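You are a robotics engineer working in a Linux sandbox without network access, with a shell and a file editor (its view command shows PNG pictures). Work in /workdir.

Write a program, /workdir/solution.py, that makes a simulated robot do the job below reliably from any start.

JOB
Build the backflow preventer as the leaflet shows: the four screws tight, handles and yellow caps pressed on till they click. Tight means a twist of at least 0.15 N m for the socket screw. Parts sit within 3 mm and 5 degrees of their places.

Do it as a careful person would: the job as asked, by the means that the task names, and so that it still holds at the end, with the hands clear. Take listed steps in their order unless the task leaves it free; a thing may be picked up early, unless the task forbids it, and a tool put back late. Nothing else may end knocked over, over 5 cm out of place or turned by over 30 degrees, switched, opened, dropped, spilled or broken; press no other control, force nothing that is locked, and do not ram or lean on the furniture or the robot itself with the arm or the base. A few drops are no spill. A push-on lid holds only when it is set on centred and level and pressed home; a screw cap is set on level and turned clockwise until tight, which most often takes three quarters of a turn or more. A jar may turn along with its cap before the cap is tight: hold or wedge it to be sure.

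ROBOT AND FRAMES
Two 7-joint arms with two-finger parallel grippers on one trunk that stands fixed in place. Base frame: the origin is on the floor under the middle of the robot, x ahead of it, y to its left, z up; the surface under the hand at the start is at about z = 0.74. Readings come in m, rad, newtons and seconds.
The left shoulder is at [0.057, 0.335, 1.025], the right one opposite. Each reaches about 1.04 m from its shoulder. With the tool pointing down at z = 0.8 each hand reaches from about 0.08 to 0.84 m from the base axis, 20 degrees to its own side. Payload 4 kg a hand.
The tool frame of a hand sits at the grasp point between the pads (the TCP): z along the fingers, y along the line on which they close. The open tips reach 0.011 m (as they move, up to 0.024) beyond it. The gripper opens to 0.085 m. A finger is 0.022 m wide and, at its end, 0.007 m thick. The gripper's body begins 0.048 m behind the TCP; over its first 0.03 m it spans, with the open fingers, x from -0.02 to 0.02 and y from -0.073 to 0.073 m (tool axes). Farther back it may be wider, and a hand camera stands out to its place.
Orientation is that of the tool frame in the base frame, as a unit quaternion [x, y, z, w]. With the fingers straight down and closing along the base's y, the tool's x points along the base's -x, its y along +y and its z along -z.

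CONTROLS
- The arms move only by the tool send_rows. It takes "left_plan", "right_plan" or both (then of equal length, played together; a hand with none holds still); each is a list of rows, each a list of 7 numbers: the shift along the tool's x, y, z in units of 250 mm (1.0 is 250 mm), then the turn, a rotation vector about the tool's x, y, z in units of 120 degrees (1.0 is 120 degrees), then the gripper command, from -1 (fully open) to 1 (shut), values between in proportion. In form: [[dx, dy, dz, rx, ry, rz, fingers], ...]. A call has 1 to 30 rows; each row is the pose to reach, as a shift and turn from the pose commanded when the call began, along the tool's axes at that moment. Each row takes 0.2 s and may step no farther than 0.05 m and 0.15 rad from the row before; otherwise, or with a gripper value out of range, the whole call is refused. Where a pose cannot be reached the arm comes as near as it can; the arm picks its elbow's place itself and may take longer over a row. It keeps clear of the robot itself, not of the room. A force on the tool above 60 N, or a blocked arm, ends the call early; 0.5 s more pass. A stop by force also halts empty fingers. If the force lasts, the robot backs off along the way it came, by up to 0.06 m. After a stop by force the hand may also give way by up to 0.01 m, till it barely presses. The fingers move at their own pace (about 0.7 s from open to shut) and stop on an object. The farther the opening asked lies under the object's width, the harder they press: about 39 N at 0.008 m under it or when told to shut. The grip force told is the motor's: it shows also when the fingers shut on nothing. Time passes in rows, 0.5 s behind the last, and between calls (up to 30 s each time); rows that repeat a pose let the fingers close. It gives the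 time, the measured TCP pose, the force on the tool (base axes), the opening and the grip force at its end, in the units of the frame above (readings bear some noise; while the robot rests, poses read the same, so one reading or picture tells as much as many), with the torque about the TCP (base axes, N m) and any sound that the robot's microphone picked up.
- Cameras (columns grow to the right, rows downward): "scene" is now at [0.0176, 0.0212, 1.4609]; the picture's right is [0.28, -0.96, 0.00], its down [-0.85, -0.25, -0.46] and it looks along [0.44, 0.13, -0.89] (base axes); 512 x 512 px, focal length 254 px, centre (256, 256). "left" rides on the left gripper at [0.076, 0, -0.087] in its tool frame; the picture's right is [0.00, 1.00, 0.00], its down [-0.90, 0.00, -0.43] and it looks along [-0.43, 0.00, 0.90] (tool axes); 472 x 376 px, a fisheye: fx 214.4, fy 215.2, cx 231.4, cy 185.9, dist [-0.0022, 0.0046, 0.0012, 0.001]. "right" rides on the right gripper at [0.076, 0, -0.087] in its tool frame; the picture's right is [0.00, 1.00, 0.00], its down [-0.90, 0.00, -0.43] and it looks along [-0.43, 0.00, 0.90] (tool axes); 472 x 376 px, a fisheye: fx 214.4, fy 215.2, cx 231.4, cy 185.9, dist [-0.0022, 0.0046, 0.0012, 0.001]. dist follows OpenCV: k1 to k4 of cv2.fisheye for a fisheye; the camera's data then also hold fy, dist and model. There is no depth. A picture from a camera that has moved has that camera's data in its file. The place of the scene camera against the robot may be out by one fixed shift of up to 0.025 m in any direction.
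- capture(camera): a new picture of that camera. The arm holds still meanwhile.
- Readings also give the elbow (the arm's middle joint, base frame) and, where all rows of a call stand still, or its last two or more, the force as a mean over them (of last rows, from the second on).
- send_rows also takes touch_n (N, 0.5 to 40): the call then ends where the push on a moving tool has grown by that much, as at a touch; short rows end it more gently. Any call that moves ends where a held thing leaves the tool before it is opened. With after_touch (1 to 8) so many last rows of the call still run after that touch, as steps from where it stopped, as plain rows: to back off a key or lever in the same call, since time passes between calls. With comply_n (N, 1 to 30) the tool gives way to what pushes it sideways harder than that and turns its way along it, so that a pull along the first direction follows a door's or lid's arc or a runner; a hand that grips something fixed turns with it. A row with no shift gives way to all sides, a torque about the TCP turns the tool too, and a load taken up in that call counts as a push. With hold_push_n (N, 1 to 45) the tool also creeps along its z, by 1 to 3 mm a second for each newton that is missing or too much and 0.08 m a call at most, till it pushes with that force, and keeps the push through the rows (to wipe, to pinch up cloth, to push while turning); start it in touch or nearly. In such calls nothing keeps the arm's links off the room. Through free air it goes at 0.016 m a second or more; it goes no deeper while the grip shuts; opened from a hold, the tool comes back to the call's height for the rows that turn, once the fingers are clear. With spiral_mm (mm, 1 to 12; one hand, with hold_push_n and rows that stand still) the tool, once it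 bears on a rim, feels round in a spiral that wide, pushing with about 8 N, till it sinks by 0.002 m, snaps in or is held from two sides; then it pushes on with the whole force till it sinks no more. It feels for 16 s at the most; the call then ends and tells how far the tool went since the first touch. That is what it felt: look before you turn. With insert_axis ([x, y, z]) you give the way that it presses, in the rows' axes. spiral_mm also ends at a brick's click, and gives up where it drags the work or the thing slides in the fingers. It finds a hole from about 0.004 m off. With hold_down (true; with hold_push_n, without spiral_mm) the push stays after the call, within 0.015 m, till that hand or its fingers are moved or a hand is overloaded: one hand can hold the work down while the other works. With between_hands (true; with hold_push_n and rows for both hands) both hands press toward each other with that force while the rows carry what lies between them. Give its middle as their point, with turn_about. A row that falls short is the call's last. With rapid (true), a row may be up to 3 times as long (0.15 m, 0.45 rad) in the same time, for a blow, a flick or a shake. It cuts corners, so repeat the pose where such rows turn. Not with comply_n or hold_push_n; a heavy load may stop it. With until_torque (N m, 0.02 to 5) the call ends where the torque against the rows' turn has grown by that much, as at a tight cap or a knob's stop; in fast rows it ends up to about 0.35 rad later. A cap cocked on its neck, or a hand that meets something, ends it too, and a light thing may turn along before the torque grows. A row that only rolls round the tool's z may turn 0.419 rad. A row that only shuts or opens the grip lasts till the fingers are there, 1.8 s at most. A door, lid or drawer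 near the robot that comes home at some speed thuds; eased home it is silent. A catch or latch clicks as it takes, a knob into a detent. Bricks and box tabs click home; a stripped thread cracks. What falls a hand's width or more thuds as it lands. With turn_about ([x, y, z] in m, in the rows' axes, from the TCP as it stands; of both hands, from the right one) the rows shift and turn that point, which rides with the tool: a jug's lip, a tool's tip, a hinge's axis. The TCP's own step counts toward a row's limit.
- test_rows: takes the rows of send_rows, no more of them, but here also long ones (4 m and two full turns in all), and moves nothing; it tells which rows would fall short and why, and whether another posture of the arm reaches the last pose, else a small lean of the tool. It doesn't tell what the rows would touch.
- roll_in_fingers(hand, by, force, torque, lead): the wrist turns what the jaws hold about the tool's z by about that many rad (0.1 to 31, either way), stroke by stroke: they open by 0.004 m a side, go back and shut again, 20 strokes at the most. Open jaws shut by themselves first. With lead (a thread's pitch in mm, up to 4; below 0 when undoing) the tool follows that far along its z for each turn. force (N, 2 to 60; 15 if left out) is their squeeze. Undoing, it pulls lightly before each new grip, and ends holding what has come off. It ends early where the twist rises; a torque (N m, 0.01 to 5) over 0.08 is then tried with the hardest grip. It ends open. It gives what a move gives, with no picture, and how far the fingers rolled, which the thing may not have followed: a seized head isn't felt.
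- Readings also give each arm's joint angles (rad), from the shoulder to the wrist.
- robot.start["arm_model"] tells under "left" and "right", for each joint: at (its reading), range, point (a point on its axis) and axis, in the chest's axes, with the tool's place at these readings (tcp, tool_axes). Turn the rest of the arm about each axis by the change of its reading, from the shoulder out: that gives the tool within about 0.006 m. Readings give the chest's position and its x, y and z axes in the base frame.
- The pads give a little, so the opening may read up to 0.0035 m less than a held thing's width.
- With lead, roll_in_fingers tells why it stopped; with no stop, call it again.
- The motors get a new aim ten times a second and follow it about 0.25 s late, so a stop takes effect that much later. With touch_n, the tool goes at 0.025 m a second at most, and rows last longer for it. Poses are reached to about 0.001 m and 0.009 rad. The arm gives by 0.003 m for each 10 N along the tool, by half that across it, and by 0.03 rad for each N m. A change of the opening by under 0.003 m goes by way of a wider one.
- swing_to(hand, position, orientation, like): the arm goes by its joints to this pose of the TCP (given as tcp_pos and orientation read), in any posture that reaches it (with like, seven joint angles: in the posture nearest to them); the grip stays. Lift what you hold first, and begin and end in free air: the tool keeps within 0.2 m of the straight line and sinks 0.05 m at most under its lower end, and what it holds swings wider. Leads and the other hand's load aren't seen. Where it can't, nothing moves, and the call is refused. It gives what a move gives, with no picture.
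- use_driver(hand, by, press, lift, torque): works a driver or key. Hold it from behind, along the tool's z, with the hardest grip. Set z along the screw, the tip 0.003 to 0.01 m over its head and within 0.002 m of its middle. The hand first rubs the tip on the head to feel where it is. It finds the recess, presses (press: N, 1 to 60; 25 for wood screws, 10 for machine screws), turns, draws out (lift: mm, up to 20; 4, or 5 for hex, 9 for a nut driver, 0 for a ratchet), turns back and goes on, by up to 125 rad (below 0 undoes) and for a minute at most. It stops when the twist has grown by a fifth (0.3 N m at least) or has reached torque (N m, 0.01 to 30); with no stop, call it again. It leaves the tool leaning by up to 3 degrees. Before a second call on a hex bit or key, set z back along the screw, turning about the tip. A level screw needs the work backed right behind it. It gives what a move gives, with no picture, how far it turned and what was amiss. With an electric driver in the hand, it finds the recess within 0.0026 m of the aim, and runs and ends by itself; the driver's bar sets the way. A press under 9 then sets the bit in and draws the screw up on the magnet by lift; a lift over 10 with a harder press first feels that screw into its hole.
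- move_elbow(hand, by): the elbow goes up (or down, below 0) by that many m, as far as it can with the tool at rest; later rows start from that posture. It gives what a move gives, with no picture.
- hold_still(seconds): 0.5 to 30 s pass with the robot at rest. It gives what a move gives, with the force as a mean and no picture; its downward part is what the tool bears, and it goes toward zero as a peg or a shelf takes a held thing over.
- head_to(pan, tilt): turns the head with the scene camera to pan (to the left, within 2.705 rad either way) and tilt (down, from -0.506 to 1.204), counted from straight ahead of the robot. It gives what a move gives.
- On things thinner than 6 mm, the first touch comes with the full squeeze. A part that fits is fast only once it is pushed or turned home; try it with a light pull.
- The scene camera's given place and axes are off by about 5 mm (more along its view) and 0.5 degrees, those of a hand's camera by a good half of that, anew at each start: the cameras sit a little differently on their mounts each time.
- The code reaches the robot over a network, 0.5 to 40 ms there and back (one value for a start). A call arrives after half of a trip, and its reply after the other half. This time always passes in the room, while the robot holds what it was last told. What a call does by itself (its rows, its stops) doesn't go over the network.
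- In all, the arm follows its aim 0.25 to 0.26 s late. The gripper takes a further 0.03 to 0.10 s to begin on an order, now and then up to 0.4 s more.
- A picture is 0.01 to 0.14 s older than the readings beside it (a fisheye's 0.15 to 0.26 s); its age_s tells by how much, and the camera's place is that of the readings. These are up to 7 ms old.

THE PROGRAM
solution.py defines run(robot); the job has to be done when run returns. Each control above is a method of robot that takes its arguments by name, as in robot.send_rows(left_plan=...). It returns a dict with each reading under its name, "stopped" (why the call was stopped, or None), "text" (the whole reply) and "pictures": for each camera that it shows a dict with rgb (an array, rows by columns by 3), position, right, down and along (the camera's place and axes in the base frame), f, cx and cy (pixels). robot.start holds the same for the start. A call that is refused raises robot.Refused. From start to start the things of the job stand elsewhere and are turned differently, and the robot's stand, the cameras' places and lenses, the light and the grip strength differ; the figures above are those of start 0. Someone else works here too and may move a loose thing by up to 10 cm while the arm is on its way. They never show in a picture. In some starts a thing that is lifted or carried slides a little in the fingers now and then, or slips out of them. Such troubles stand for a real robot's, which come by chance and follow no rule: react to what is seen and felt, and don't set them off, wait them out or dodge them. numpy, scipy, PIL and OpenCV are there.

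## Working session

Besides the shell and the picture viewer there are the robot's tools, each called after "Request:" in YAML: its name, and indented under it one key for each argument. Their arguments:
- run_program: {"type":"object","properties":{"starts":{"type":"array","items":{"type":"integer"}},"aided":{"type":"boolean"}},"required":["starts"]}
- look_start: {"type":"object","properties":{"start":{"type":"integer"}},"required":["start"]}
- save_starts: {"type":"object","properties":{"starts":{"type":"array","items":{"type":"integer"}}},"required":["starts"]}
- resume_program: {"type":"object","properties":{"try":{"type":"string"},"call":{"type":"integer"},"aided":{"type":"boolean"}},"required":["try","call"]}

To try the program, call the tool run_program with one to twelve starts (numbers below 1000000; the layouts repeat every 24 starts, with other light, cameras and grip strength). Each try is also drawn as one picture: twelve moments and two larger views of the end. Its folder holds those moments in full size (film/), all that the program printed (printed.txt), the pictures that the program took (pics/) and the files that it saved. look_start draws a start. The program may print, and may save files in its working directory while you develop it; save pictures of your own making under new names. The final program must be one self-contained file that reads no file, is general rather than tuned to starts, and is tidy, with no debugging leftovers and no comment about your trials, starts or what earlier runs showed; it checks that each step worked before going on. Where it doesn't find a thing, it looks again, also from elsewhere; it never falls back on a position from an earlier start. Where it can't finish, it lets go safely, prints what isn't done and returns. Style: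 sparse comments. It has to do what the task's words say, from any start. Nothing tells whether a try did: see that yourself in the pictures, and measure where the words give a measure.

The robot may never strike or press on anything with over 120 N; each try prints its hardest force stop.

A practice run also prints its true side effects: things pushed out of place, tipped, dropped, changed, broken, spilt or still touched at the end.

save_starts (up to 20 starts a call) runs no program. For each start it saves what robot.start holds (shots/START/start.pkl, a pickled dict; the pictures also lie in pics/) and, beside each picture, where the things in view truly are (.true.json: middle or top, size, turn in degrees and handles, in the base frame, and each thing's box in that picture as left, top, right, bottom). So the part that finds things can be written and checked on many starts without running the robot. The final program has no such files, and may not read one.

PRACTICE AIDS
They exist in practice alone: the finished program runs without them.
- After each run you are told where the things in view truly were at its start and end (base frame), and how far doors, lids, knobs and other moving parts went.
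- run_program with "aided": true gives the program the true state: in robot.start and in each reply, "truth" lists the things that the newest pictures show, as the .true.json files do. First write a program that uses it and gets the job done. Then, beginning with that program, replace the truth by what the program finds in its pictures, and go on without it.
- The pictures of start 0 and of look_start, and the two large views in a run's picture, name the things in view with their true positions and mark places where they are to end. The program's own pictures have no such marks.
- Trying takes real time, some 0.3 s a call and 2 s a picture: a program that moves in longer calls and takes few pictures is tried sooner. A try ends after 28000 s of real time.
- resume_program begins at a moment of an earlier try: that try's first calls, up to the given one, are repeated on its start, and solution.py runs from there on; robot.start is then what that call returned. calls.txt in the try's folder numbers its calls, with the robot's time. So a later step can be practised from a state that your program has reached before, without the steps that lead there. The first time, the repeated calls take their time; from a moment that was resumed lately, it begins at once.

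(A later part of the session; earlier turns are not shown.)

```bash
cd /workdir && wc -l src/*.py && cat src/d_arm.py
```

```text
   203 src/a_geometry.py
    33 src/b_models.py
   168 src/c_vision.py
   249 src/d_arm.py
   535 src/e_finding.py
   194 src/f_planning.py
   806 src/g_job.py
  2188 total


# ---------------------------------------------------------------- arms

UPPER_ARM, FOREARM, WRIST = 420.8, 314.5, 309.6
CAMERA = np.array([76.3, 0.0, -86.6])
TCP_IN_CAMERA = np.array([0.0, 31.6, 111.0])
OPEN = 85.0
TURN_UNIT = math.radians(120)


def tool(position, yaw, tilt=0.0):
    """A hand pose with a level closing line. At yaw 0 the camera is on the robot's side; tilt lowers it."""
    return at(*position, yaw) @ spin(y=PI - tilt)


def fingertip(gap):
    """How far the fingers reach beyond the TCP."""
    return float(np.interp(gap, (0, 15, 31, 44, 56, 70, 85), (23.9, 24.1, 23.4, 21.9, 19.6, 16, 11)))


def jaws(gap):
    tip, half = fingertip(gap), gap / 2
    prisms = [slab(20, 38, -80, -48)]
    for side in (-1, 1):
        prisms += [slab(11, 3.5, tip - 40, tip, y=side * (half + 3.5)),
                   slab(11, 6.4, tip - 40, tip - 7, y=side * (half + 6.4)),
                   slab(12.5, 11, tip - 44, tip - 39, y=side * (half + 11)),
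                   slab(14, 15, tip - 48, tip - 43, y=side * (half + 15)),
                   slab(14, 17.5, tip - 56, tip - 47, y=side * (half + 17.5)),
                   slab(19.5, 9, -60, tip - 55, y=side * (half * 0.6 + 10)),
                   slab(14, 13, -100, tip - 56, y=side * (half * 0.45 + 44))]
    return prisms


@lru_cache(maxsize=None)
def hand_shape(gap):
    return Shape(jaws(gap) + [disc(40, -160, -78), disc(48, -360, -160), slab(30, 15, -135, -83, x=67),
                              slab(14, 22, -122, -83, x=-43), slab(15, 44, -170, -140, x=63)])


def hand_view(picture, pose, gap, mount):
    """The camera is placed from the tool's reading, so that both hands see in one frame."""
    axes = np.array([picture[k] for k in ("right", "down", "along")]).T
    view = View(dict(picture, position=(pose[:3, 3] - axes @ TCP_IN_CAMERA) / 1000), mount)
    return view.without([(Shape(jaws(gap)), pose)])


def between(start, end, step=40.0, turn=None, turn_step=0.13):
    """Poses from start (left out) to end, turning about the vertical by turn, else the short way round."""
    turn = wrapped(heading(end) - heading(start)) if turn is None else turn
    rest = Rotation.from_matrix((inverse(start) @ at(yaw=-turn) @ end)[:3, :3]).as_rotvec()
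    count = max(1, math.ceil(distance(start, end) / step), math.ceil(math.hypot(turn, *rest) / turn_step))
    return [frame(start[:3, 3] + s * (end - start)[:3, 3], (at(yaw=s * turn) @ start @ spin(*s * rest))[:3, :3])
            for s in np.arange(1, count + 1) / count]


@dataclass
class Load:
    part: object
    held: np.ndarray    # its pose in the hand
    width: float


class Arm:
    def __init__(self, robot, side):
        self.robot, self.side, self.sign = robot, side, 1 if side == "left" else -1
        points = robot.start["arm_model"][side]["point"]
        self.shoulder = 1000 * (np.array([*points[0][:2], points[1][2]]) + robot.start["chest position"])
        self.mount = np.zeros(6)
        self.command, self.load, self.heard = -1.0, None, ""
        self.read(robot.start)

    def read(self, reply):
        self.reply = reply  #D
        self.stopped = reply["stopped"]
        self.heard += str(reply.get("heard", ""))
        self.pose = frame(1000 * np.array(reply[self.side + "_tcp_pos"]),
                          Rotation.from_quat(reply[self.side + "_orientation"]).as_matrix())
        self.gap = 1000 * reply[self.side + "_finger_gap"]
        self.elbow = 1000 * np.array(reply[self.side + "_elbow"])
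        self.force = np.array(reply.get(self.side + "_mean force", reply[self.side + "_ft_force"]))
        self.torque = np.array(reply[self.side + "_ft_torque"])

    def call(self, control, **arguments):
        try:
            self.read(control(**arguments))
        except self.robot.Refused as refusal:
            raise Failed(f"the robot refused a move: {refusal}") from None
        if self.load and (self.gap < self.load.width - 4.5 or "left the tool" in (self.stopped or "")):
            load, self.load = self.load, None
            self.fingers(load.width + 7)
            raise Failed(f"the {load.part.kind.name} slipped out of the fingers")

    def look(self):
        picture = self.robot.capture(camera=self.side)["pictures"][self.side]
        return hand_view(picture, self.pose, self.gap, self.mount)

    def contact(self):
        """Points just outside the hand where it bears on something, as the force and torque tell."""
        force = np.linalg.norm(self.force)
        steps = np.arange(-300, 100, 2)[:, None] * self.force / force
        line = self.pose[:3, 3] + 1000 * np.cross(self.force, self.torque) / force ** 2 + steps
        gaps = hand_shape(round(self.gap)).signed_distance(apply(inverse(self.pose), line))
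        first = np.argmax(gaps <= max(gaps.min(), 0) + 0.5)
        return line[max(first - 4, 0):first + 1]

    def ring(self, pose):
        """The wrist as seen from the shoulder, and the level distances at which it may be."""
        wrist = pose[:3, 3] - WRIST * pose[:3, 2] - self.shoulder
        return wrist, max(255, 135 + 0.75 * wrist[2]), math.sqrt(max(724 ** 2 - wrist[2] ** 2, 0))

    def spare_reach(self, pose):
        wrist, near, far = self.ring(pose)
        return min(math.hypot(*wrist[:2]) - near, far - math.hypot(*wrist[:2]))

    def pulled_in(self, pose):
        wrist, near, far = self.ring(pose)
        level = math.hypot(*wrist[:2])
        return shifted(pose, wrist * (1, 1, 0) * (np.clip(level, near + 0.1, far - 0.1) / level - 1))

    def top_elbow(self, pose):
        wrist = self.ring(pose)[0]
        span = np.linalg.norm(wrist)
        along = (UPPER_ARM ** 2 - FOREARM ** 2 + span ** 2) / (2 * span)
        up = UP - wrist * wrist[2] / span ** 2
        return wrist * along / span + up / np.linalg.norm(up) * math.sqrt(max(UPPER_ARM ** 2 - along ** 2, 0))

    def spare_turn(self, pose):
        """How far the wrist's joints are from their stops when the elbow is up."""
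        forearm = (self.ring(pose)[0] - self.top_elbow(pose)) @ pose[:3, :3] / FOREARM
        bend = math.acos(np.clip(forearm[2], -1, 1))
        return min(abs(math.atan2(forearm[1], -forearm[0])), 3 * (2.04 - bend), 2 * bend)

    def rows(self, poses):
        steps = [inverse(self.pose) @ pose for pose in poses]
        return [[*(step[:3, 3] / 250), *(Rotation.from_matrix(step[:3, :3]).as_rotvec() / TURN_UNIT)]
                for step in steps]

    def send(self, rows, **options):
        plan = [[*map(float, row), self.command][:7] for row in rows]
        self.call(self.robot.send_rows, **{self.side + "_plan": plan}, **options)

    def follow(self, poses, settle=2, **options):
        """Goes through the poses; any stop that was not asked for is a failure."""
        poses = [p for a, b in zip([self.pose] + poses, poses) for p in between(a, b, 46, turn_step=0.14)]
        setbacks = 0
        while poses:
            some, poses = between(self.pose, poses[0], 48, turn_step=0.145) + poses[1:20], poses[20:]
            self.send(self.rows(some + some[-1:] * (0 if poses else settle)), **options)
            if "left the tool" in (self.stopped or ""):
                poses = some[min(range(len(some)), key=lambda k: distance(some[k], self.pose)):] + poses
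            elif self.stopped and options:
                return
            elif self.stopped:
                raise Failed(f"the {self.side} arm was stopped: {self.stopped}")
            elif distance(self.pose, some[-1]) > 12 or angle_between(self.pose, some[-1]) > 0.06:
                poses.insert(0, some[-1])
            else:
                continue
            setbacks += 1
            if setbacks > 2 or np.linalg.norm(self.force) > 8:
                raise Failed(f"the {self.side} arm fell short")

    def move(self, pose, step=40.0, **options):
        self.follow(between(self.pose, pose, step), **options)

    def touch_down(self, pose, step):
        """Moves toward the pose until the tool has met something twice at the same place."""
        for attempt in range(5):
            start = self.pose
            self.move(pose, step, touch_n=4, settle=0)
            if not self.stopped or attempt and distance(start, self.pose) < 1:
                return

    def align(self, pose, point=(0, 0, 0), tolerance=0.35):
        """Brings a point that rides with the tool exactly to where pose puts it."""
        for attempt in range(7):
            if np.linalg.norm(self.force) > 8:
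                raise Failed(f"something is in the {self.side} hand's way")
            error = apply(pose, point) - apply(self.pose, point)
            if math.hypot(*error[:2]) < tolerance + 0.03 * attempt and abs(error[2]) < 0.8 \
                    and angle_between(self.pose, pose) < 0.012:
                return
            aim = pose if angle_between(self.pose, pose) > 0.006 else self.pose
            self.move(shifted(aim, apply(self.pose, point) - apply(aim, point) + error * (0.7 if attempt else 1)),
                      settle=0)

    def across(self, goal, step=40.0):
        """The direct way to goal within reach, turning the way round that suits the wrist."""
        short = wrapped(heading(goal) - heading(self.pose))
        ways = [[self.pulled_in(pose) for pose in between(self.pose, goal, step, turn)]
                for turn in (short, short - math.copysign(2 * PI, short))]
        return max(ways, key=lambda way: min(0.45, *map(self.spare_turn, way)))

    def glide(self, goal):
        self.follow(self.across(self.pulled_in(goal)))
        self.raise_elbow()

    def level(self, height, step=12.0, settle=0):
        """Up or down to this height, as straight as the reach allows."""
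        goal = shifted(self.pose, (height - self.pose[2, 3]) * UP)
        self.follow([self.pulled_in(pose) for pose in between(self.pose, goal, step)], settle)

    def aim_fingers(self, gap):
        self.command = float(np.clip(1 - 2 * gap / OPEN, -1, 1))

    def fingers(self, gap):
        self.aim_fingers(gap)
        self.send([[0] * 6])

    def roll(self, angle, **options):
        count = math.ceil(abs(angle) / 0.4)
        self.send([[0, 0, 0, 0, 0, s * angle / TURN_UNIT] for s in np.arange(1, count + 1) / count], **options)

    def ratchet(self, count, stroke, lead):
        """Shuts the fingers, rolls clockwise, opens them as they were and rolls back, count times."""
        rows, shares = [], np.linspace(0, 1, 5)
        for k in range(count):
            rows += [[0, 0, (k + s) * lead / 250, 0, 0, s * stroke / TURN_UNIT, 1] for s in shares]
            rows += [[0, 0, (k + 1) * lead / 250, 0, 0, s * stroke / TURN_UNIT] for s in shares[::-1]]
        self.send(rows)

    def relax(self):
        """Gives way until the tool bears next to nothing."""
        for _ in range(3):
            self.call(self.robot.hold_still, seconds=0.5)
            if np.linalg.norm(self.force) < 2.5:
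                return
            self.send(self.rows([shifted(self.pose, self.force * (0.15, 0.15, 0.3))]))

    def swing(self, pose, joints):
        self.call(self.robot.swing_to, hand=self.side, position=(pose[:3, 3] / 1000).tolist(), like=joints,
                  orientation=Rotation.from_matrix(pose[:3, :3]).as_quat().tolist())

    def raise_elbow(self):
        missing = self.shoulder[2] + self.top_elbow(self.pose)[2] - self.elbow[2]
        if missing > 12:
            self.call(self.robot.move_elbow, hand=self.side, by=float(missing - 2) / 1000)

    def azimuth(self, point):
        return math.atan2(point[1] - self.shoulder[1], point[0] - self.shoulder[0])

    def rest_pose(self):
        return tool((400, 580 * self.sign, 1000), PI + 0.63 * self.sign)

    def unfold(self):
        """From any posture in free air to the rest pose, with the elbow up."""
        self.swing(self.rest_pose(), [-0.63, 0.32, 0, 1.55, 0, 1.27, 0])
```

```bash
cd /workdir && cat src/f_planning.py
```

```text
# ---------------------------------------------------------------- planning

LOOK_BACK = 50.0


class Surroundings:
    """What to keep clear of near a place: the table, known things, clutter, and the unseen room above clutter."""

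    def __init__(self, table, clouds, centre, failures):
        self.failures = [pose for pose in failures if np.linalg.norm(pose[:3, 3] - centre) < 80]
        clouds = [cloud[np.linalg.norm(cloud[:, :2] - centre[:2], axis=1) < 220] for cloud in clouds]
        self.table, self.cloud = table, np.vstack(clouds).T.astype(np.float32, order="C")
        self.group = np.repeat(range(len(clouds)), [len(cloud) for cloud in clouds])

    def clearances(self, shape, pose, limit=7.0):
        back = inverse(pose).astype(np.float32)
        local = back[:3, :3] @ self.cloud + back[:3, 3:]
        near = np.flatnonzero(shape.may_be_near(local, limit))
        gaps = shape.signed_distance(local[:, near].T)
        return [gaps[self.group[near] == group].min(initial=limit) for group in range(3)]

    def cost(self, shape, poses):
        worst = 0
        for pose in poses:
            known, clutter, unseen = self.clearances(shape, pose)
            if known < 0.5 or shape.lowest(pose) < self.table + 0.6:
                return math.inf
            worst = max(worst, (7 - known) ** 2 / 8 + 2 / known - 2 / 7 + min((7 - clutter) ** 2 / 12, 15)
                        + min((7 - unseen) / 4, 3))
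        return worst + 6 * sum(distance(poses[0], failure) < 12 and angle_between(poses[0], failure) < 0.5
                               for failure in self.failures)


@dataclass
class Option:
    cost: float = math.inf
    arm: Arm = None
    grasp: np.ndarray = None
    width: float = 0.0
    margin: float = 0.0
    leave: np.ndarray = None
    release: np.ndarray = None


def cheapest(options):
    return min(options, key=lambda option: option.cost, default=Option())


def best_choice(choices):
    """The cheapest of these pairs of a place and an option."""
    return min(choices, key=lambda choice: choice[1].cost, default=(None, Option()))


def lean_cost(pose):
    if pose[2, 2] > -0.35 or abs(pose[2, 1]) > 0.52:
        return math.inf
    return 5 * max(lean(pose) - 0.75, 0) + 6 * abs(pose[2, 1])


def setting_cost(kind, grip, stance):
    """The least cost of holding a part in this stance on a bare table."""
    poses = [stance @ turn @ grip.pose for turn in kind.turns]
    return min((lean_cost(pose) for pose in poses if hand_shape(grip.width).lowest(pose) > 0.6), default=math.inf)


@lru_cache(maxsize=None)
def righting_grips(kind, fall):
    """The best grips for standing up a part from one of its stances."""
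    costs = {grip: grip.cost + setting_cost(kind, grip, kind.stances[fall][0])
             + min(setting_cost(kind, grip, landing) for landing in kind.landings) for grip in kind.side_grips}
    return [grip for grip in sorted(costs, key=costs.get)[:12] if costs[grip] < math.inf]


def posture_cost(arm, poses):
    reach = min(map(arm.spare_reach, poses))
    turn = min(map(arm.spare_turn, poses)) if reach > 0 else 0
    if turn < 0.55:
        return math.inf
    twist = abs(wrapped(heading(poses[0]) - arm.azimuth(poses[0][:3, 3]) - PI))
    return 4 * max(1.1 - turn, 0) + max(20 - reach, 0) / 10 + 0.3 * twist + lean_cost(poses[0])


def best_of_each(arms, kind, pose, grips, way_from, rate):
    """For each arm and grip, the best option over all turns of the hand about the part at pose."""
    best = defaultdict(Option)
    for grip, turn in product(grips, kind.turns):
        grasp = pose @ turn @ grip.pose
        if lean_cost(grasp) == math.inf or hand_shape(grip.width).lowest(grasp) < TABLE:
            continue
        way = way_from(grasp)
        costs = {arm: posture_cost(arm, way[:2]) for arm in arms}
        if any(cost < best[arm, grip].cost for arm, cost in costs.items()):
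            option = rate(way, grip.width)
            for arm, cost in costs.items():
                best[arm, grip] = cheapest([best[arm, grip], replace(option, cost=option.cost + cost, arm=arm)])
    return best


def way_out(grasp):
    """A grasp, the pose from which the hand looks at it, and others that it passes on leaving."""
    back = [grasp @ at(z=-step) for step in (0, LOOK_BACK, 12, 28)]
    return back + [shifted(back[1], height * UP) for height in (30, 60)]


def grasps(arms, part, built, surroundings, grips, margins=(14,)):
    large = [(shape, pose) for shape, pose in built if shape in (BODY, COVER)]

    def leaving(way):
        return min(0.3 * surroundings.cost(part.kind.shape, [pose @ inverse(way[0]) @ part.pose for pose in way[1:]]), 20)

    def rate(way, width):
        cost, margin = min((surroundings.cost(hand_shape(width + m), way) + (14 - m) / 3, m) for m in margins)
        if cost == math.inf:
            return Option()
        unseen, carrying = 8 * hidden(part.spots, apply(way[1], CAMERA), large), leaving(way)
        if carrying > 1:
            upward = [shifted(way[0], height * UP) for height in (0, 60, 12, 28, 90)]
            if leaving(upward) < carrying - 0.5:
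                way, carrying = upward, leaving(upward)
        cost = max(cost, surroundings.cost(hand_shape(width), way if cost or carrying else way[:1]))
        return Option(cost + unseen + carrying, None, way[0], width, margin, way[1])

    return best_of_each(arms, part.kind, part.pose, grips, way_out, rate)


def way_down(kind, release):
    return [shifted(release, lift * UP) for lift in (0, kind.hover + 8, 70)]


def releases(arms, kind, place, surroundings, grips):
    return best_of_each(arms, kind, place, grips, lambda pose: way_down(kind, pose),
                        lambda way, width: Option(surroundings.cost(hand_shape(width + 7), way), grasp=way[0]))


def combine(picks, puts, current, care=1.0, extra=0.0):
    return cheapest(replace(pick, release=puts[arm, grip].grasp,
                            cost=pick.cost + puts[arm, grip].cost + care * grip.cost + (arm is not current) + extra)
                    for (arm, grip), pick in picks.items())


def best_grips(picks, count, extra=lambda grip: 0):
    costs = defaultdict(lambda: math.inf)
    for (_, grip), pick in picks.items():
        if pick.cost < math.inf:
            costs[grip] = min(costs[grip], pick.cost + grip.cost + extra(grip))
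    return [grip for grip in sorted(costs, key=costs.get)[:count] if costs[grip] < math.inf]


def best_view(arms, part, turn, built, surroundings, current):
    """A pose from which the hand's camera sees the part closely, turned so far from the easiest way."""
    options = []
    for arm, tilt, back in product(arms, (0.35, 0.15, 0, -0.3, -0.6), (45, 80, 140)):
        pose = tool(part.top, arm.azimuth(part.top) + PI + turn, tilt) @ at(z=-back)
        cost = posture_cost(arm, [pose]) + back / 25 + 6 * (0.35 - tilt) + 8 * (arm is not current)
        if cost < cheapest(options).cost:
            cost += surroundings.cost(hand_shape(OPEN), [shifted(pose, lift * UP) for lift in (-10, 0, 40)])
            options.append(Option(cost + 5 * hidden(part.spots, apply(pose, CAMERA), built), arm, pose))
    return cheapest(options)


def best_drag(arms, part, surroundings):
    """How to draw a part out of a corner with a fingertip's lower edge on its top, far enough back not to tip it."""
    shape, radius = part.kind.shape, part.kind.shape.prisms[0, 2]
    bore = max([r for _, _, r, z in shape.holes if r > 5 and apply(part.pose, z * UP)[2] > part.top[2] - 1], default=-1)
    ways = []
    for angle in np.arange(24) * PI / 12:
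        shift = 33 * np.array([math.cos(angle), math.sin(angle), 0])
        if all(surroundings.clearances(shape, shifted(part.pose, s * shift))[0] > 0.5 for s in (0.2, 0.4, 0.7)):
            ways.append(((30 - min(surroundings.clearances(shape, shifted(part.pose, shift), 30))) / 6, shift))
    costs, shifts = zip(*sorted(ways, key=lambda way: way[0])[:8]) if ways else ((), np.zeros((0, 3)))
    offsets, trials = np.linspace(-0.7, 0.7, 5) * radius, []
    for side, yaw, x, y in product((0, -1, 1), np.arange(24) * PI / 12, offsets, offsets):
        edge = apply(at(yaw=yaw), [(x, y + along, 0) for along in np.linspace(-1, 1, 15) * (3 if side else 6.5)])
        edge = edge[(bore + 1 < np.linalg.norm(edge, axis=1)) & (np.linalg.norm(edge, axis=1) < radius - 1)]
        if len(edge) >= 5:
            behind = -edge @ np.transpose(shifts) / 33
            footing = (behind + np.sqrt(radius ** 2 + behind ** 2 - (edge ** 2).sum(1)[:, None])).max(0)
            risks = costs + 2 * np.maximum(0.75 * (part.top[2] - surroundings.table) - footing, 0)
            trials += [(risks[k] + 3 * tilt + abs(side), tilt, side, at(*part.top, yaw) @ at(x, y), shifts[k])
                       for k in np.argsort(risks)[:2] for tilt in (0.5, 0.8, 0.97, 1.12)]
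    best = Option()
    for risk, tilt, side, spot, shift in sorted(trials, key=lambda trial: trial[0]):
        if risk > best.cost:
            break
        gap = 64 * abs(side)
        press = spot @ tool((0, side * (gap / 2 + 3.5), 0), 0, -tilt) @ at(11, 0, -fingertip(gap))
        way = [shifted(press, s * shift) for s in (0, 0.3, 0.6, 1)]
        cost = risk + surroundings.cost(hand_shape(gap), way + way_out(press)[1:])
        if cost < best.cost:
            best = cheapest([best] + [Option(cost + posture_cost(arm, way + way_out(press)[1:2]), arm, press, gap,
                                             release=way[-1]) for arm in arms])
    return best
```

```bash
cd /workdir && sed -n 1,420p src/g_job.py
```

```text
# ---------------------------------------------------------------- the bench

CRUISE = 150.0


class Bench:
    """What is known of the things on the bench, and what to do next with them."""

    def __init__(self, arms, body, leaflet):
        self.arms, self.body, self.table = arms, body, body @ at(z=-FLANGE_HEIGHT)
        self.area = self.table @ at(-90, -70)
        self.leaflet = plane(leaflet @ spin(y=LEAFLET_LEAN - PI / 2) @ at(165, 0), 165, 300, 7).reshape(-1, 3)
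        self.loose, self.fitted, self.before, self.failures = [], [], [], []
        self.clutter = self.unseen = np.zeros((0, 3))
        self.mishap = self.area[:3, 3]

    def built(self):
        return [(BODY, self.body)] + [part.placed for part in self.fitted]

    def stock(self, kind):
        return [part for part in self.loose if part.kind is kind]

    def open_places(self, kind):
        places = [self.body @ at(x, y, kind.home) for x, y in kind.places]
        return [place for place in places
                if not any(part.kind is kind and distance(part.pose, place) < 12 for part in self.fitted)]

    def needed(self, kind):
        return len(self.open_places(kind)) if kind.places else 1

    def lacks(self, kind):
        return len(self.stock(kind)) < self.needed(kind)

    def known(self, without=None):
        return np.vstack([apply(self.body, BODY_POINTS)]
                         + [part.points for part in self.loose + self.fitted if part is not without])

    def surroundings(self, centre, without=None):
        clouds = np.vstack([self.known(without), self.leaflet]), self.clutter, self.unseen
        return Surroundings(self.table[2, 3], clouds, centre[:3, 3], self.failures)

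    def take_stock(self, views, kinds):
        """Finds the standing parts of these kinds; where too few show, those known before are kept."""
        views = [view.without(self.built()) for view in views]
        found = find_standing(views, [kind for kind in kinds if self.needed(kind)], self.area)
        parts, self.loose = distinct([p for p in self.loose if p.kind not in kinds] + found + self.loose), []
        for part in parts:
            if self.lacks(part.kind):
                self.loose.append(part)
                log('   found', part.kind.name, '%.2f' % getattr(part, 'score', 0), part.pose[:3, 3], '%.0f' % np.degrees(heading(part.pose)))  #D

    def map_clutter(self, views):
        views = [view.without([part.placed for part in self.loose]) for view in views]
        self.before = views[:8]
        self.clutter = find_clutter([view.without(self.built()) for view in views], self.area)
        feet = self.clutter[self.clutter[:, 2] < self.table[2, 3] + 10][::3]
        feet = feet[KDTree(self.known()[:, :2]).query(feet[:, :2])[0] > 12]
        self.unseen = np.vstack([feet + height * UP for height in (26, 51, 76)])

    def add_found(self, part):
        """Takes note of a part that was looked for, if it was found. It may happen to sit in its place."""
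        if part:
            footprint = KDTree(part.points[:, :2])
            self.clutter, self.unseen = (cloud[footprint.query(cloud[:, :2])[0] > 6]
                                         for cloud in (self.clutter, self.unseen))
            place = next(filter(part.sits_at, self.open_places(part.kind)), None)
            if place is None or part.kind.clicks:
                self.loose.append(part)
            else:
                self.fitted.append(Part(part.kind, place))

    def ledges(self):
        """The heights above the flange at which a fallen part may lie on the body."""
        return (-12, 2, 11) + (34,) * any(part.kind.shape is COVER for part in self.fitted)

    def strays(self, sightings, kind):
        """The sightings, best first, that are not of a part that is known already."""
        sightings = sorted(sightings, key=lambda part: -part.score * part.weight ** 0.15)
        return distinct(sightings, [part for part in self.loose + self.fitted if part.kind is kind])

    def find_lost(self, views, kind):
        """Rough sightings of a lost part, on the body and on the bench. The other parts are found anew."""
        self.take_stock(views, [other for other in (BLOCK, *KINDS.values()) if other is not kind])
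        views = [view.without([part.placed for part in self.loose]) for view in views]
        plausible = partial(plausibility, views, table=self.table[2, 3], built=self.built())
        ledges = [(self.body @ at(-10, 0, z), 55, 190) for z in self.ledges()]
        found = find_lying(views, self.before, kind, ledges, self.built(), 1, 3, plausible)
        views, before = ([view.without(self.built()) for view in some] for some in (views, self.before))
        found += find_lying(views, before, kind, [(self.area, *AREA)], [], 0, 30, plausible)
        for part in found:
            part.score *= 1 - 0.3 * ramp(math.hypot(*(part.middle - self.mishap)[:2]), 60, 220)
        return self.strays(found, kind)

    def find_exactly(self, views, rough):
        """The part that close views show about here, if any. It most likely lies flat on the table."""
        kind, built = rough.kind, self.built()
        x, y, _ = apply(inverse(self.body), rough.middle)
        heights = [z - FLANGE_HEIGHT for z in (0, 9, 18, 27)] + [*self.ledges()] * int(abs(x) < 75 and abs(y) < 200)
        reach = 30 + np.abs(kind.shape.hull).max()
        areas = [(self.body @ at(x, y, z), reach, reach) for z in heights]
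        plausible = partial(plausibility, views, table=self.table[2, 3], built=built)
        others = built + [part.placed for part in self.loose if distance(part.pose, rough.pose) < 100]
        flat = find_lying(views, [], kind, areas[:1], others, 0, 3, plausible)
        propped = [replace(part, score=0.8 * part.score)
                   for part in find_lying(views, [], kind, areas, others, 1, 3, plausible)]
        found = self.strays(flat + propped, kind)
        log('   sightings', *['\n      %s %.2f/%.0f %s %.2f' % ('flat' if p in flat else 'prop', p.score, p.weight, p.middle.round(1), p.pose[2, 2]) for p in sorted(flat + propped, key=lambda p: -p.score * p.weight ** 0.15)[:5]])  #D
        if found and found[0].score > 0.25:
            return Part(kind, settled(found[0].pose, kind, self.table[2, 3]), examined=True)
        return None

    def overhead(self, poses, load):
        """The poses, raised till the hand and its load pass over what is near them."""
        cloud = np.vstack([self.known(), self.clutter, self.unseen])
        raised = []
        for pose in poses:
            foot, clear = pose[2, 3] - 25, self.table[2, 3] + CRUISE
            if load:
                shape = load.part.kind.shape
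                foot = min(foot, shape.lowest(pose @ load.held))
                if lean(pose) < 0.35:
                    away = np.linalg.norm(cloud[:, :2] - pose[:2, 3], axis=1) - np.abs(shape.hull[:, :2]).max() - 30
                    clear = np.clip(np.max(cloud[:, 2] + 18 - 0.6 * np.maximum(away, 0)), self.table[2, 3] + 45, clear)
            raised.append(shifted(pose, max(clear - foot, 0) * UP))
        return raised

    def grasps(self, part, *choices, without=None):
        return grasps(self.arms, part, self.built(), self.surroundings(part.pose, without or part), *choices)

    def releases(self, kind, grips, without=None):
        return [releases(self.arms, kind, place, self.surroundings(place, without), grips)
                for place in self.open_places(kind)]

    def plan(self, kind, current):
        """The next part of this kind, where it goes (None: out of its corner) and how."""
        parts, places = self.stock(kind), self.open_places(kind)
        part = next((part for part in parts if not part.upright or part.pose[2, 3] > self.table[2, 3] + 30), None)
        if part is None:
            puts = self.releases(kind, kind.plain_grips)
            picks = [self.grasps(part, kind.plain_grips) for part in parts]
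            options = [[combine(pick, put, current) for put in puts] for pick in picks]
            costs = np.minimum([[option.cost for option in row] for row in options], 30)
            i, j = min(zip(*linear_sum_assignment(costs)), key=lambda pair: costs[pair])
            part = parts[i]
            if costs[i, j] < 10:
                return part, places[j], options[i][j]
        grips, picks = self.all_ways(part)
        if part.upright:
            puts = self.releases(kind, grips, part)
            choices = [(place, combine(picks, put, current)) for place, put in zip(places, puts)]
            if best_choice(choices)[1].cost > 12 + kind.rest:
                choices += self.relays(part, grips, picks, puts, current)
        else:
            choices = self.rightings(part, picks, current)
        place, option = best_choice(choices + self.drags(part, picks))
        if option.cost == math.inf:
            self.loose.remove(part)
            raise Failed(f"no hand can take a {kind.name} to its place")
        return part, place, option

    def all_ways(self, part):
        """The grips worth a thought on an awkward part, and their picks."""
        every = part.kind.grips + (part.kind.side_grips if not part.upright else [])
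        picks = self.grasps(part, every, (14, 7))
        good = best_grips(picks, 16)
        return [grip for grip in every if grip.plain or grip in good], picks

    def drags(self, part, picks):
        """The way to draw a low part out of its corner, if it is hard to take there."""
        if cheapest(picks.values()).cost <= 10 or part.top[2] > self.table[2, 3] + 31.5:
            return []
        drag = best_drag(self.arms, part, self.surroundings(part.pose, part))
        return [(None, replace(drag, cost=drag.cost + (18 if part.upright else 35)))]

    def free_spots(self, part):
        """Spots in front of the body with the most room round them."""
        cloud = np.vstack([self.known(part), self.clutter])
        spots = [self.table @ at(x, y) for x, y in product(range(-260, -80, 15), range(-135, 136, 15))]
        room = KDTree(cloud[:, :2]).query([spot[:2, 3] for spot in spots])[0]
        merit = np.minimum(room, 70) - [0.08 * math.hypot(spot[0, 3] - 450, spot[1, 3]) for spot in spots]
        chosen = []
        for k in np.argsort(-merit):
            if room[k] > 25 and all(distance(spots[k], other) > 45 for other in chosen):
                chosen.append(spots[k])
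        return chosen[:3]

    def relays(self, part, grips, picks, puts, current):
        """Free spots on the bench where a hand can leave the part for a better grip."""
        kind, choices = part.kind, []
        for spot, yaw in product(self.free_spots(part), [0] if kind.round else np.arange(6) * PI / 6):
            there = self.grasps(Part(kind, spot @ at(yaw=yaw)), grips, without=part)
            first = combine(picks, there, current, 0.3)
            second = cheapest(combine(there, put, first.arm) for put in puts)
            choices.append((spot @ at(yaw=yaw), replace(first, cost=first.cost + second.cost + 3)))
        return choices

    def rightings(self, part, picks, current):
        """Free spots where a hand can stand a toppled part up, or else lay it down so that this can be done next."""
        kind, spots = part.kind, []
        for spot in self.free_spots(part):
            around = self.surroundings(spot, part)
            spots += [(spot @ at(yaw=k * PI / 6), k, around) for k in range(12)
                      if around.cost(kind.shape, [spot @ at(z=1, yaw=k * PI / 6)]) < 10]

        def puts(stance, grips, count=12):
            return [(spot @ stance, around, releases(self.arms, kind, spot @ stance, around, grips))
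                    for spot, k, around in spots if k < count]

        def standing(grips_for):
            return [put for landing in kind.landings for put in puts(landing, grips_for(landing), 1 if kind.round else 6)]

        def suited(stance, count=24):
            return best_grips(picks, count, lambda grip: setting_cost(kind, grip, stance))

        choices = [(place, combine(picks, put, current, extra=6 * lean(place))) for place, _, put in standing(suited)]
        for fall in range(1, len(kind.stances)):
            stance, grips = kind.stances[fall][0], righting_grips(kind, fall)
            if grips and best_choice(choices)[1].cost > 18 + 6 * bool(kind.leans):
                drop = 0 if suited(stance) else 5
                later = standing(lambda landing: grips)
                for place, around, put in puts(at(z=drop) @ stance, suited(at(z=drop) @ stance, 6)):
                    first = combine(picks, put, current, 0.5)
                    if first.cost < math.inf:
                        there = grasps(self.arms, Part(kind, at(z=-drop) @ place), self.built(), around, grips)
                        second = cheapest(combine(there, last, first.arm, extra=6 * lean(end)) for end, _, last in later)
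                        choices.append((place, replace(first, cost=first.cost + min(second.cost, 40) + 2 + drop)))
        return choices

    def later_cost(self, part):
        """How hard a part would be to take from where it is, once the cover and the handles are on."""
        finished = copy(self)
        finished.fitted = [Part(KINDS[name], place) for name in ("cover", "handle")[:1 + part.kind.clicks]
                           for place in self.open_places(KINDS[name])]
        cost = cheapest(finished.grasps(part, part.kind.plain_grips).values()).cost
        return cost if cost <= 10 else cheapest(finished.grasps(part, part.kind.grips, (14, 7)).values()).cost

    def early_moves(self):
        """Moves to free spots for the parts that the work would shut in."""
        body, checked = KDTree(apply(self.body, BODY_POINTS)), []
        for _ in range(20):
            part = next((part for part in self.loose if part not in checked and body.query(part.middle)[0] < 70
                         and part.kind.name in ("screw", "handle", "cap")), None)
            if part is None:
                return
            checked.append(part)
            later = self.later_cost(part)
            log('   later', part.kind.name, (inverse(self.body) @ part.pose)[:3, 3], later)  #D
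            if later > 10:
                grips, picks = self.all_ways(part)
                choices = self.drags(part, picks) if later > 20 else []
                if cheapest(picks.values()).cost < (later - 4 if later < 20 else 25):
                    choices += self.relays(part, grips, picks, self.releases(part.kind, grips), None)
                place, option = best_choice(choices)
                if option.cost < math.inf:
                    yield part, place, option

    def driving_pose(self, screw, current):
        """The arm that stands straightest over the screw, and its pose at the start of a stroke beside the dome."""
        head = apply(screw.pose, (0, 0, 29))
        dome = min((apply(self.body, (*bore, 0)) - head for bore in BORES), key=np.linalg.norm)
        for tilt in np.arange(0, 0.4, 0.02):
            poses = {}
            for arm in self.arms:
                ahead = arm.azimuth(head) + PI
                roll = wrapped(2 * (ahead - math.atan2(dome[1], dome[0]))) / 2
                poses[arm] = tool(head, ahead, -tilt) @ at(z=-20.5, yaw=roll - STROKE / 2)
            able = [arm for arm in self.arms if arm.spare_reach(shifted(poses[arm], 20 * UP)) > 0]
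            if able:
                arm = current if current in able else max(able, key=lambda a: a.spare_reach(poses[a]))
                return arm, poses[arm]
        raise Failed("a screw is out of reach")

    def key_hold(self, key, screws):
        """The arm and the tool's pose on the key that reach it and all these screws."""
        options = []
        for arm, tilt in product(self.arms, (0, 0.15, 0.3, 0.45, 0.6)):
            hold = tool((0, 0, 108), 0, -tilt)
            facing = at(yaw=PI * (math.cos(heading(key) - arm.azimuth(key[:3, 3])) > 0))
            poses = [key @ facing @ at(z=lift) @ hold for lift in (0, 50)]
            poses += [key_on(arm, screw) @ at(z=lift, yaw=side * KEY_STROKE / 2) @ hold
                      for screw in screws for side in (-1, 0, 1) for lift in (0, 18)]
            options.append(Option(posture_cost(arm, poses) + 4 * tilt, arm, facing @ hold, 16, 18))
        option = cheapest(options)
        if option.cost == math.inf:
            raise Failed("no hand can take the key to the screws")
        return option


def key_on(arm, screw):
    return at(*screw.top, arm.azimuth(screw.top) + PI)


# ---------------------------------------------------------------- the job

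OFFSETS = 0, 40, -40
PITCH = 1.25
SEATED = -8.5
STROKE, KEY_STROKE = 1.35, 1.3
SNUG, TIGHT, KEY_TIGHT = 0.1, 0.19, 0.25
NEAR = [(0, 0, 0)] * 2 + around(0.9, 0)[::2] + around(1.6, 0)
FAR = [(side * x, y, 0) for x in (2.6, 3.8, 5, 6.2) for side in (1, -1) for y in (0, 1.3, -1.3)]


class Job:
    def __init__(self, robot):
        self.robot = robot
        self.arms = [Arm(robot, "left"), Arm(robot, "right")]
        self.arm = self.scout = self.guess = self.bench = None

    # -- moving about

    def rise(self):
        arm = self.arm
        height = self.bench.overhead([arm.pose], arm.load)[0][2, 3] if self.bench else 0
        if arm.pose[2, 3] < height - 5:
            arm.level(height, 18)

    def use(self, arm):
        if self.arm not in (arm, None):
            self.rise()
            self.arm.glide(self.arm.rest_pose())
        self.arm = arm

    def feel_along(self, poses, force=5, settle=0):
        """Moves gently; what stops the hand is kept in mind."""
        arm, start = self.arm, self.arm.pose
        for _ in range(3):
            arm.follow(poses, settle, touch_n=force)
            if not arm.stopped or distance(arm.pose, poses[-1]) < 1.2:
                return
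            if np.linalg.norm(arm.force) > 0.6 * force:
                log('   contact', arm.force, arm.torque, apply(inverse(arm.pose), arm.contact()[-1]))  #D
                self.bench.clutter = np.vstack([self.bench.clutter, arm.contact()])
                back = start[:3, 3] - arm.pose[:3, 3]
                arm.move(shifted(arm.pose, back * min(30 / max(np.linalg.norm(back), 1), 1)), 8)
                break
            poses = poses[min(range(len(poses)), key=lambda k: distance(poses[k], arm.pose)):]
        raise Failed("something is in the hand's way")

    def travel(self, arm, goal):
        self.use(arm)
        self.rise()
        way = self.bench.overhead(arm.across(arm.pulled_in(goal), 25 if arm.load else 40), arm.load)
        arm.follow([arm.pulled_in(pose) for pose in way], 0)
        arm.raise_elbow()
        down = [arm.pulled_in(pose) for pose in between(way[-1], goal, 12)]
        if arm.load:
            arm.follow(down)
        else:
            self.feel_along(down, 7, 2)

    # -- looking

    def view_from(self, arm, pose):
        self.use(arm)
        arm.glide(pose)
        return arm.look()

    def sweep(self, offset):
        """Pictures of the whole bench: its front, the body and what lies behind it."""
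        arm = self.scout
        self.use(arm)
        self.rise()
        rows = [y + offset for y in (170, -20, -220)][::arm.sign]
        spots = ([(-210, y, 190, -0.15) for y in rows] + [(-70, y, 190, -0.2) for y in rows[::-1]]
                 + [(-30, side * 110 * arm.sign - 20 + offset, 200, -0.55) for side in (1, -1)])
        arm.aim_fingers(OPEN)
        return [self.view_from(arm, self.guess @ tool(spot[:3], PI, spot[3]) @ frame(-CAMERA)) for spot in spots]

    def circle(self, arm, body):
        """Pictures of the flange from all sides."""
        ahead = arm.azimuth(body[:3, 3]) - heading(body)
        spots = ((180, -0.3, -30, -90, 75), (250, 0, -10, -20, 55), (180, -0.1, -35, 0, 55), (110, 0, -10, 10, 55),
                 (50, 0, -10, -10, 60), (140, -0.2, -25, 90, 75), (180, -0.2, -150, 100, 150))
        return [self.view_from(arm, body @ tool((x, y * arm.sign, z), ahead + math.radians(yaw) * arm.sign, tilt))
                for yaw, tilt, x, y, z in spots]

    def spot_body(self):
        for head in (None, (0.0, 0.9), (0.5, 0.9), (-0.5, 0.9)):
            if head:
                self.robot.head_to(pan=head[0], tilt=head[1])
            score, body = find_body(View(self.robot.capture(camera="scene")["pictures"]["scene"]))
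            log('body', '%.2f' % score, body[:3, 3])  #D
            if score > 0.15:
                return body
        raise Failed("the body was not found")

    def survey(self):
        for arm in self.arms:
            arm.move(shifted(arm.pose, (-60, 0, 40)))
            arm.unfold()
        guess = self.spot_body()
        first, second = sorted(self.arms, key=lambda arm: np.linalg.norm(arm.shoulder - guess[:3, 3]))
        self.scout, self.guess = first, guess
        for offset in OFFSETS:
            views = self.sweep(offset)
            score, body = find_flange(views[3:], guess)
            log('flange', '%.2f' % score, body[:3, 3])  #D
            if score > 0.15:
                break
        else:
            raise Failed("the body's flange was not found")
        close = self.circle(first, body)
        body = calibrate(views[3:] + close, body, first.mount, [10, 10, 5, 0.05])
        others = self.circle(second, body)
        calibrate(others, body, second.mount, [0.5, 0.5, 0.5, 0.005])
        log('calibrated', body[:3, 3], '%.2f' % np.degrees(heading(body)), first.mount * [1, 1, 1, 1e3, 1e3, 1e3], second.mount * [1, 1, 1, 1e3, 1e3, 1e3])  #D
        if abs(body[2, 3] - FLANGE_HEIGHT - TABLE) < 3:
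            body[2, 3] = TABLE + FLANGE_HEIGHT
        self.bench = Bench(self.arms, body, find_leaflet(views[3:], body))
        views += close + others[-1:]
        self.bench.take_stock(views, [BLOCK, *KINDS.values()])
        self.bench.map_clutter(views)

    def examine(self, rough):
        """Looks at a part closely from several sides; returns it as it lies, if it is there."""
        bench, views = self.bench, []
        around = bench.surroundings(rough.pose)
```

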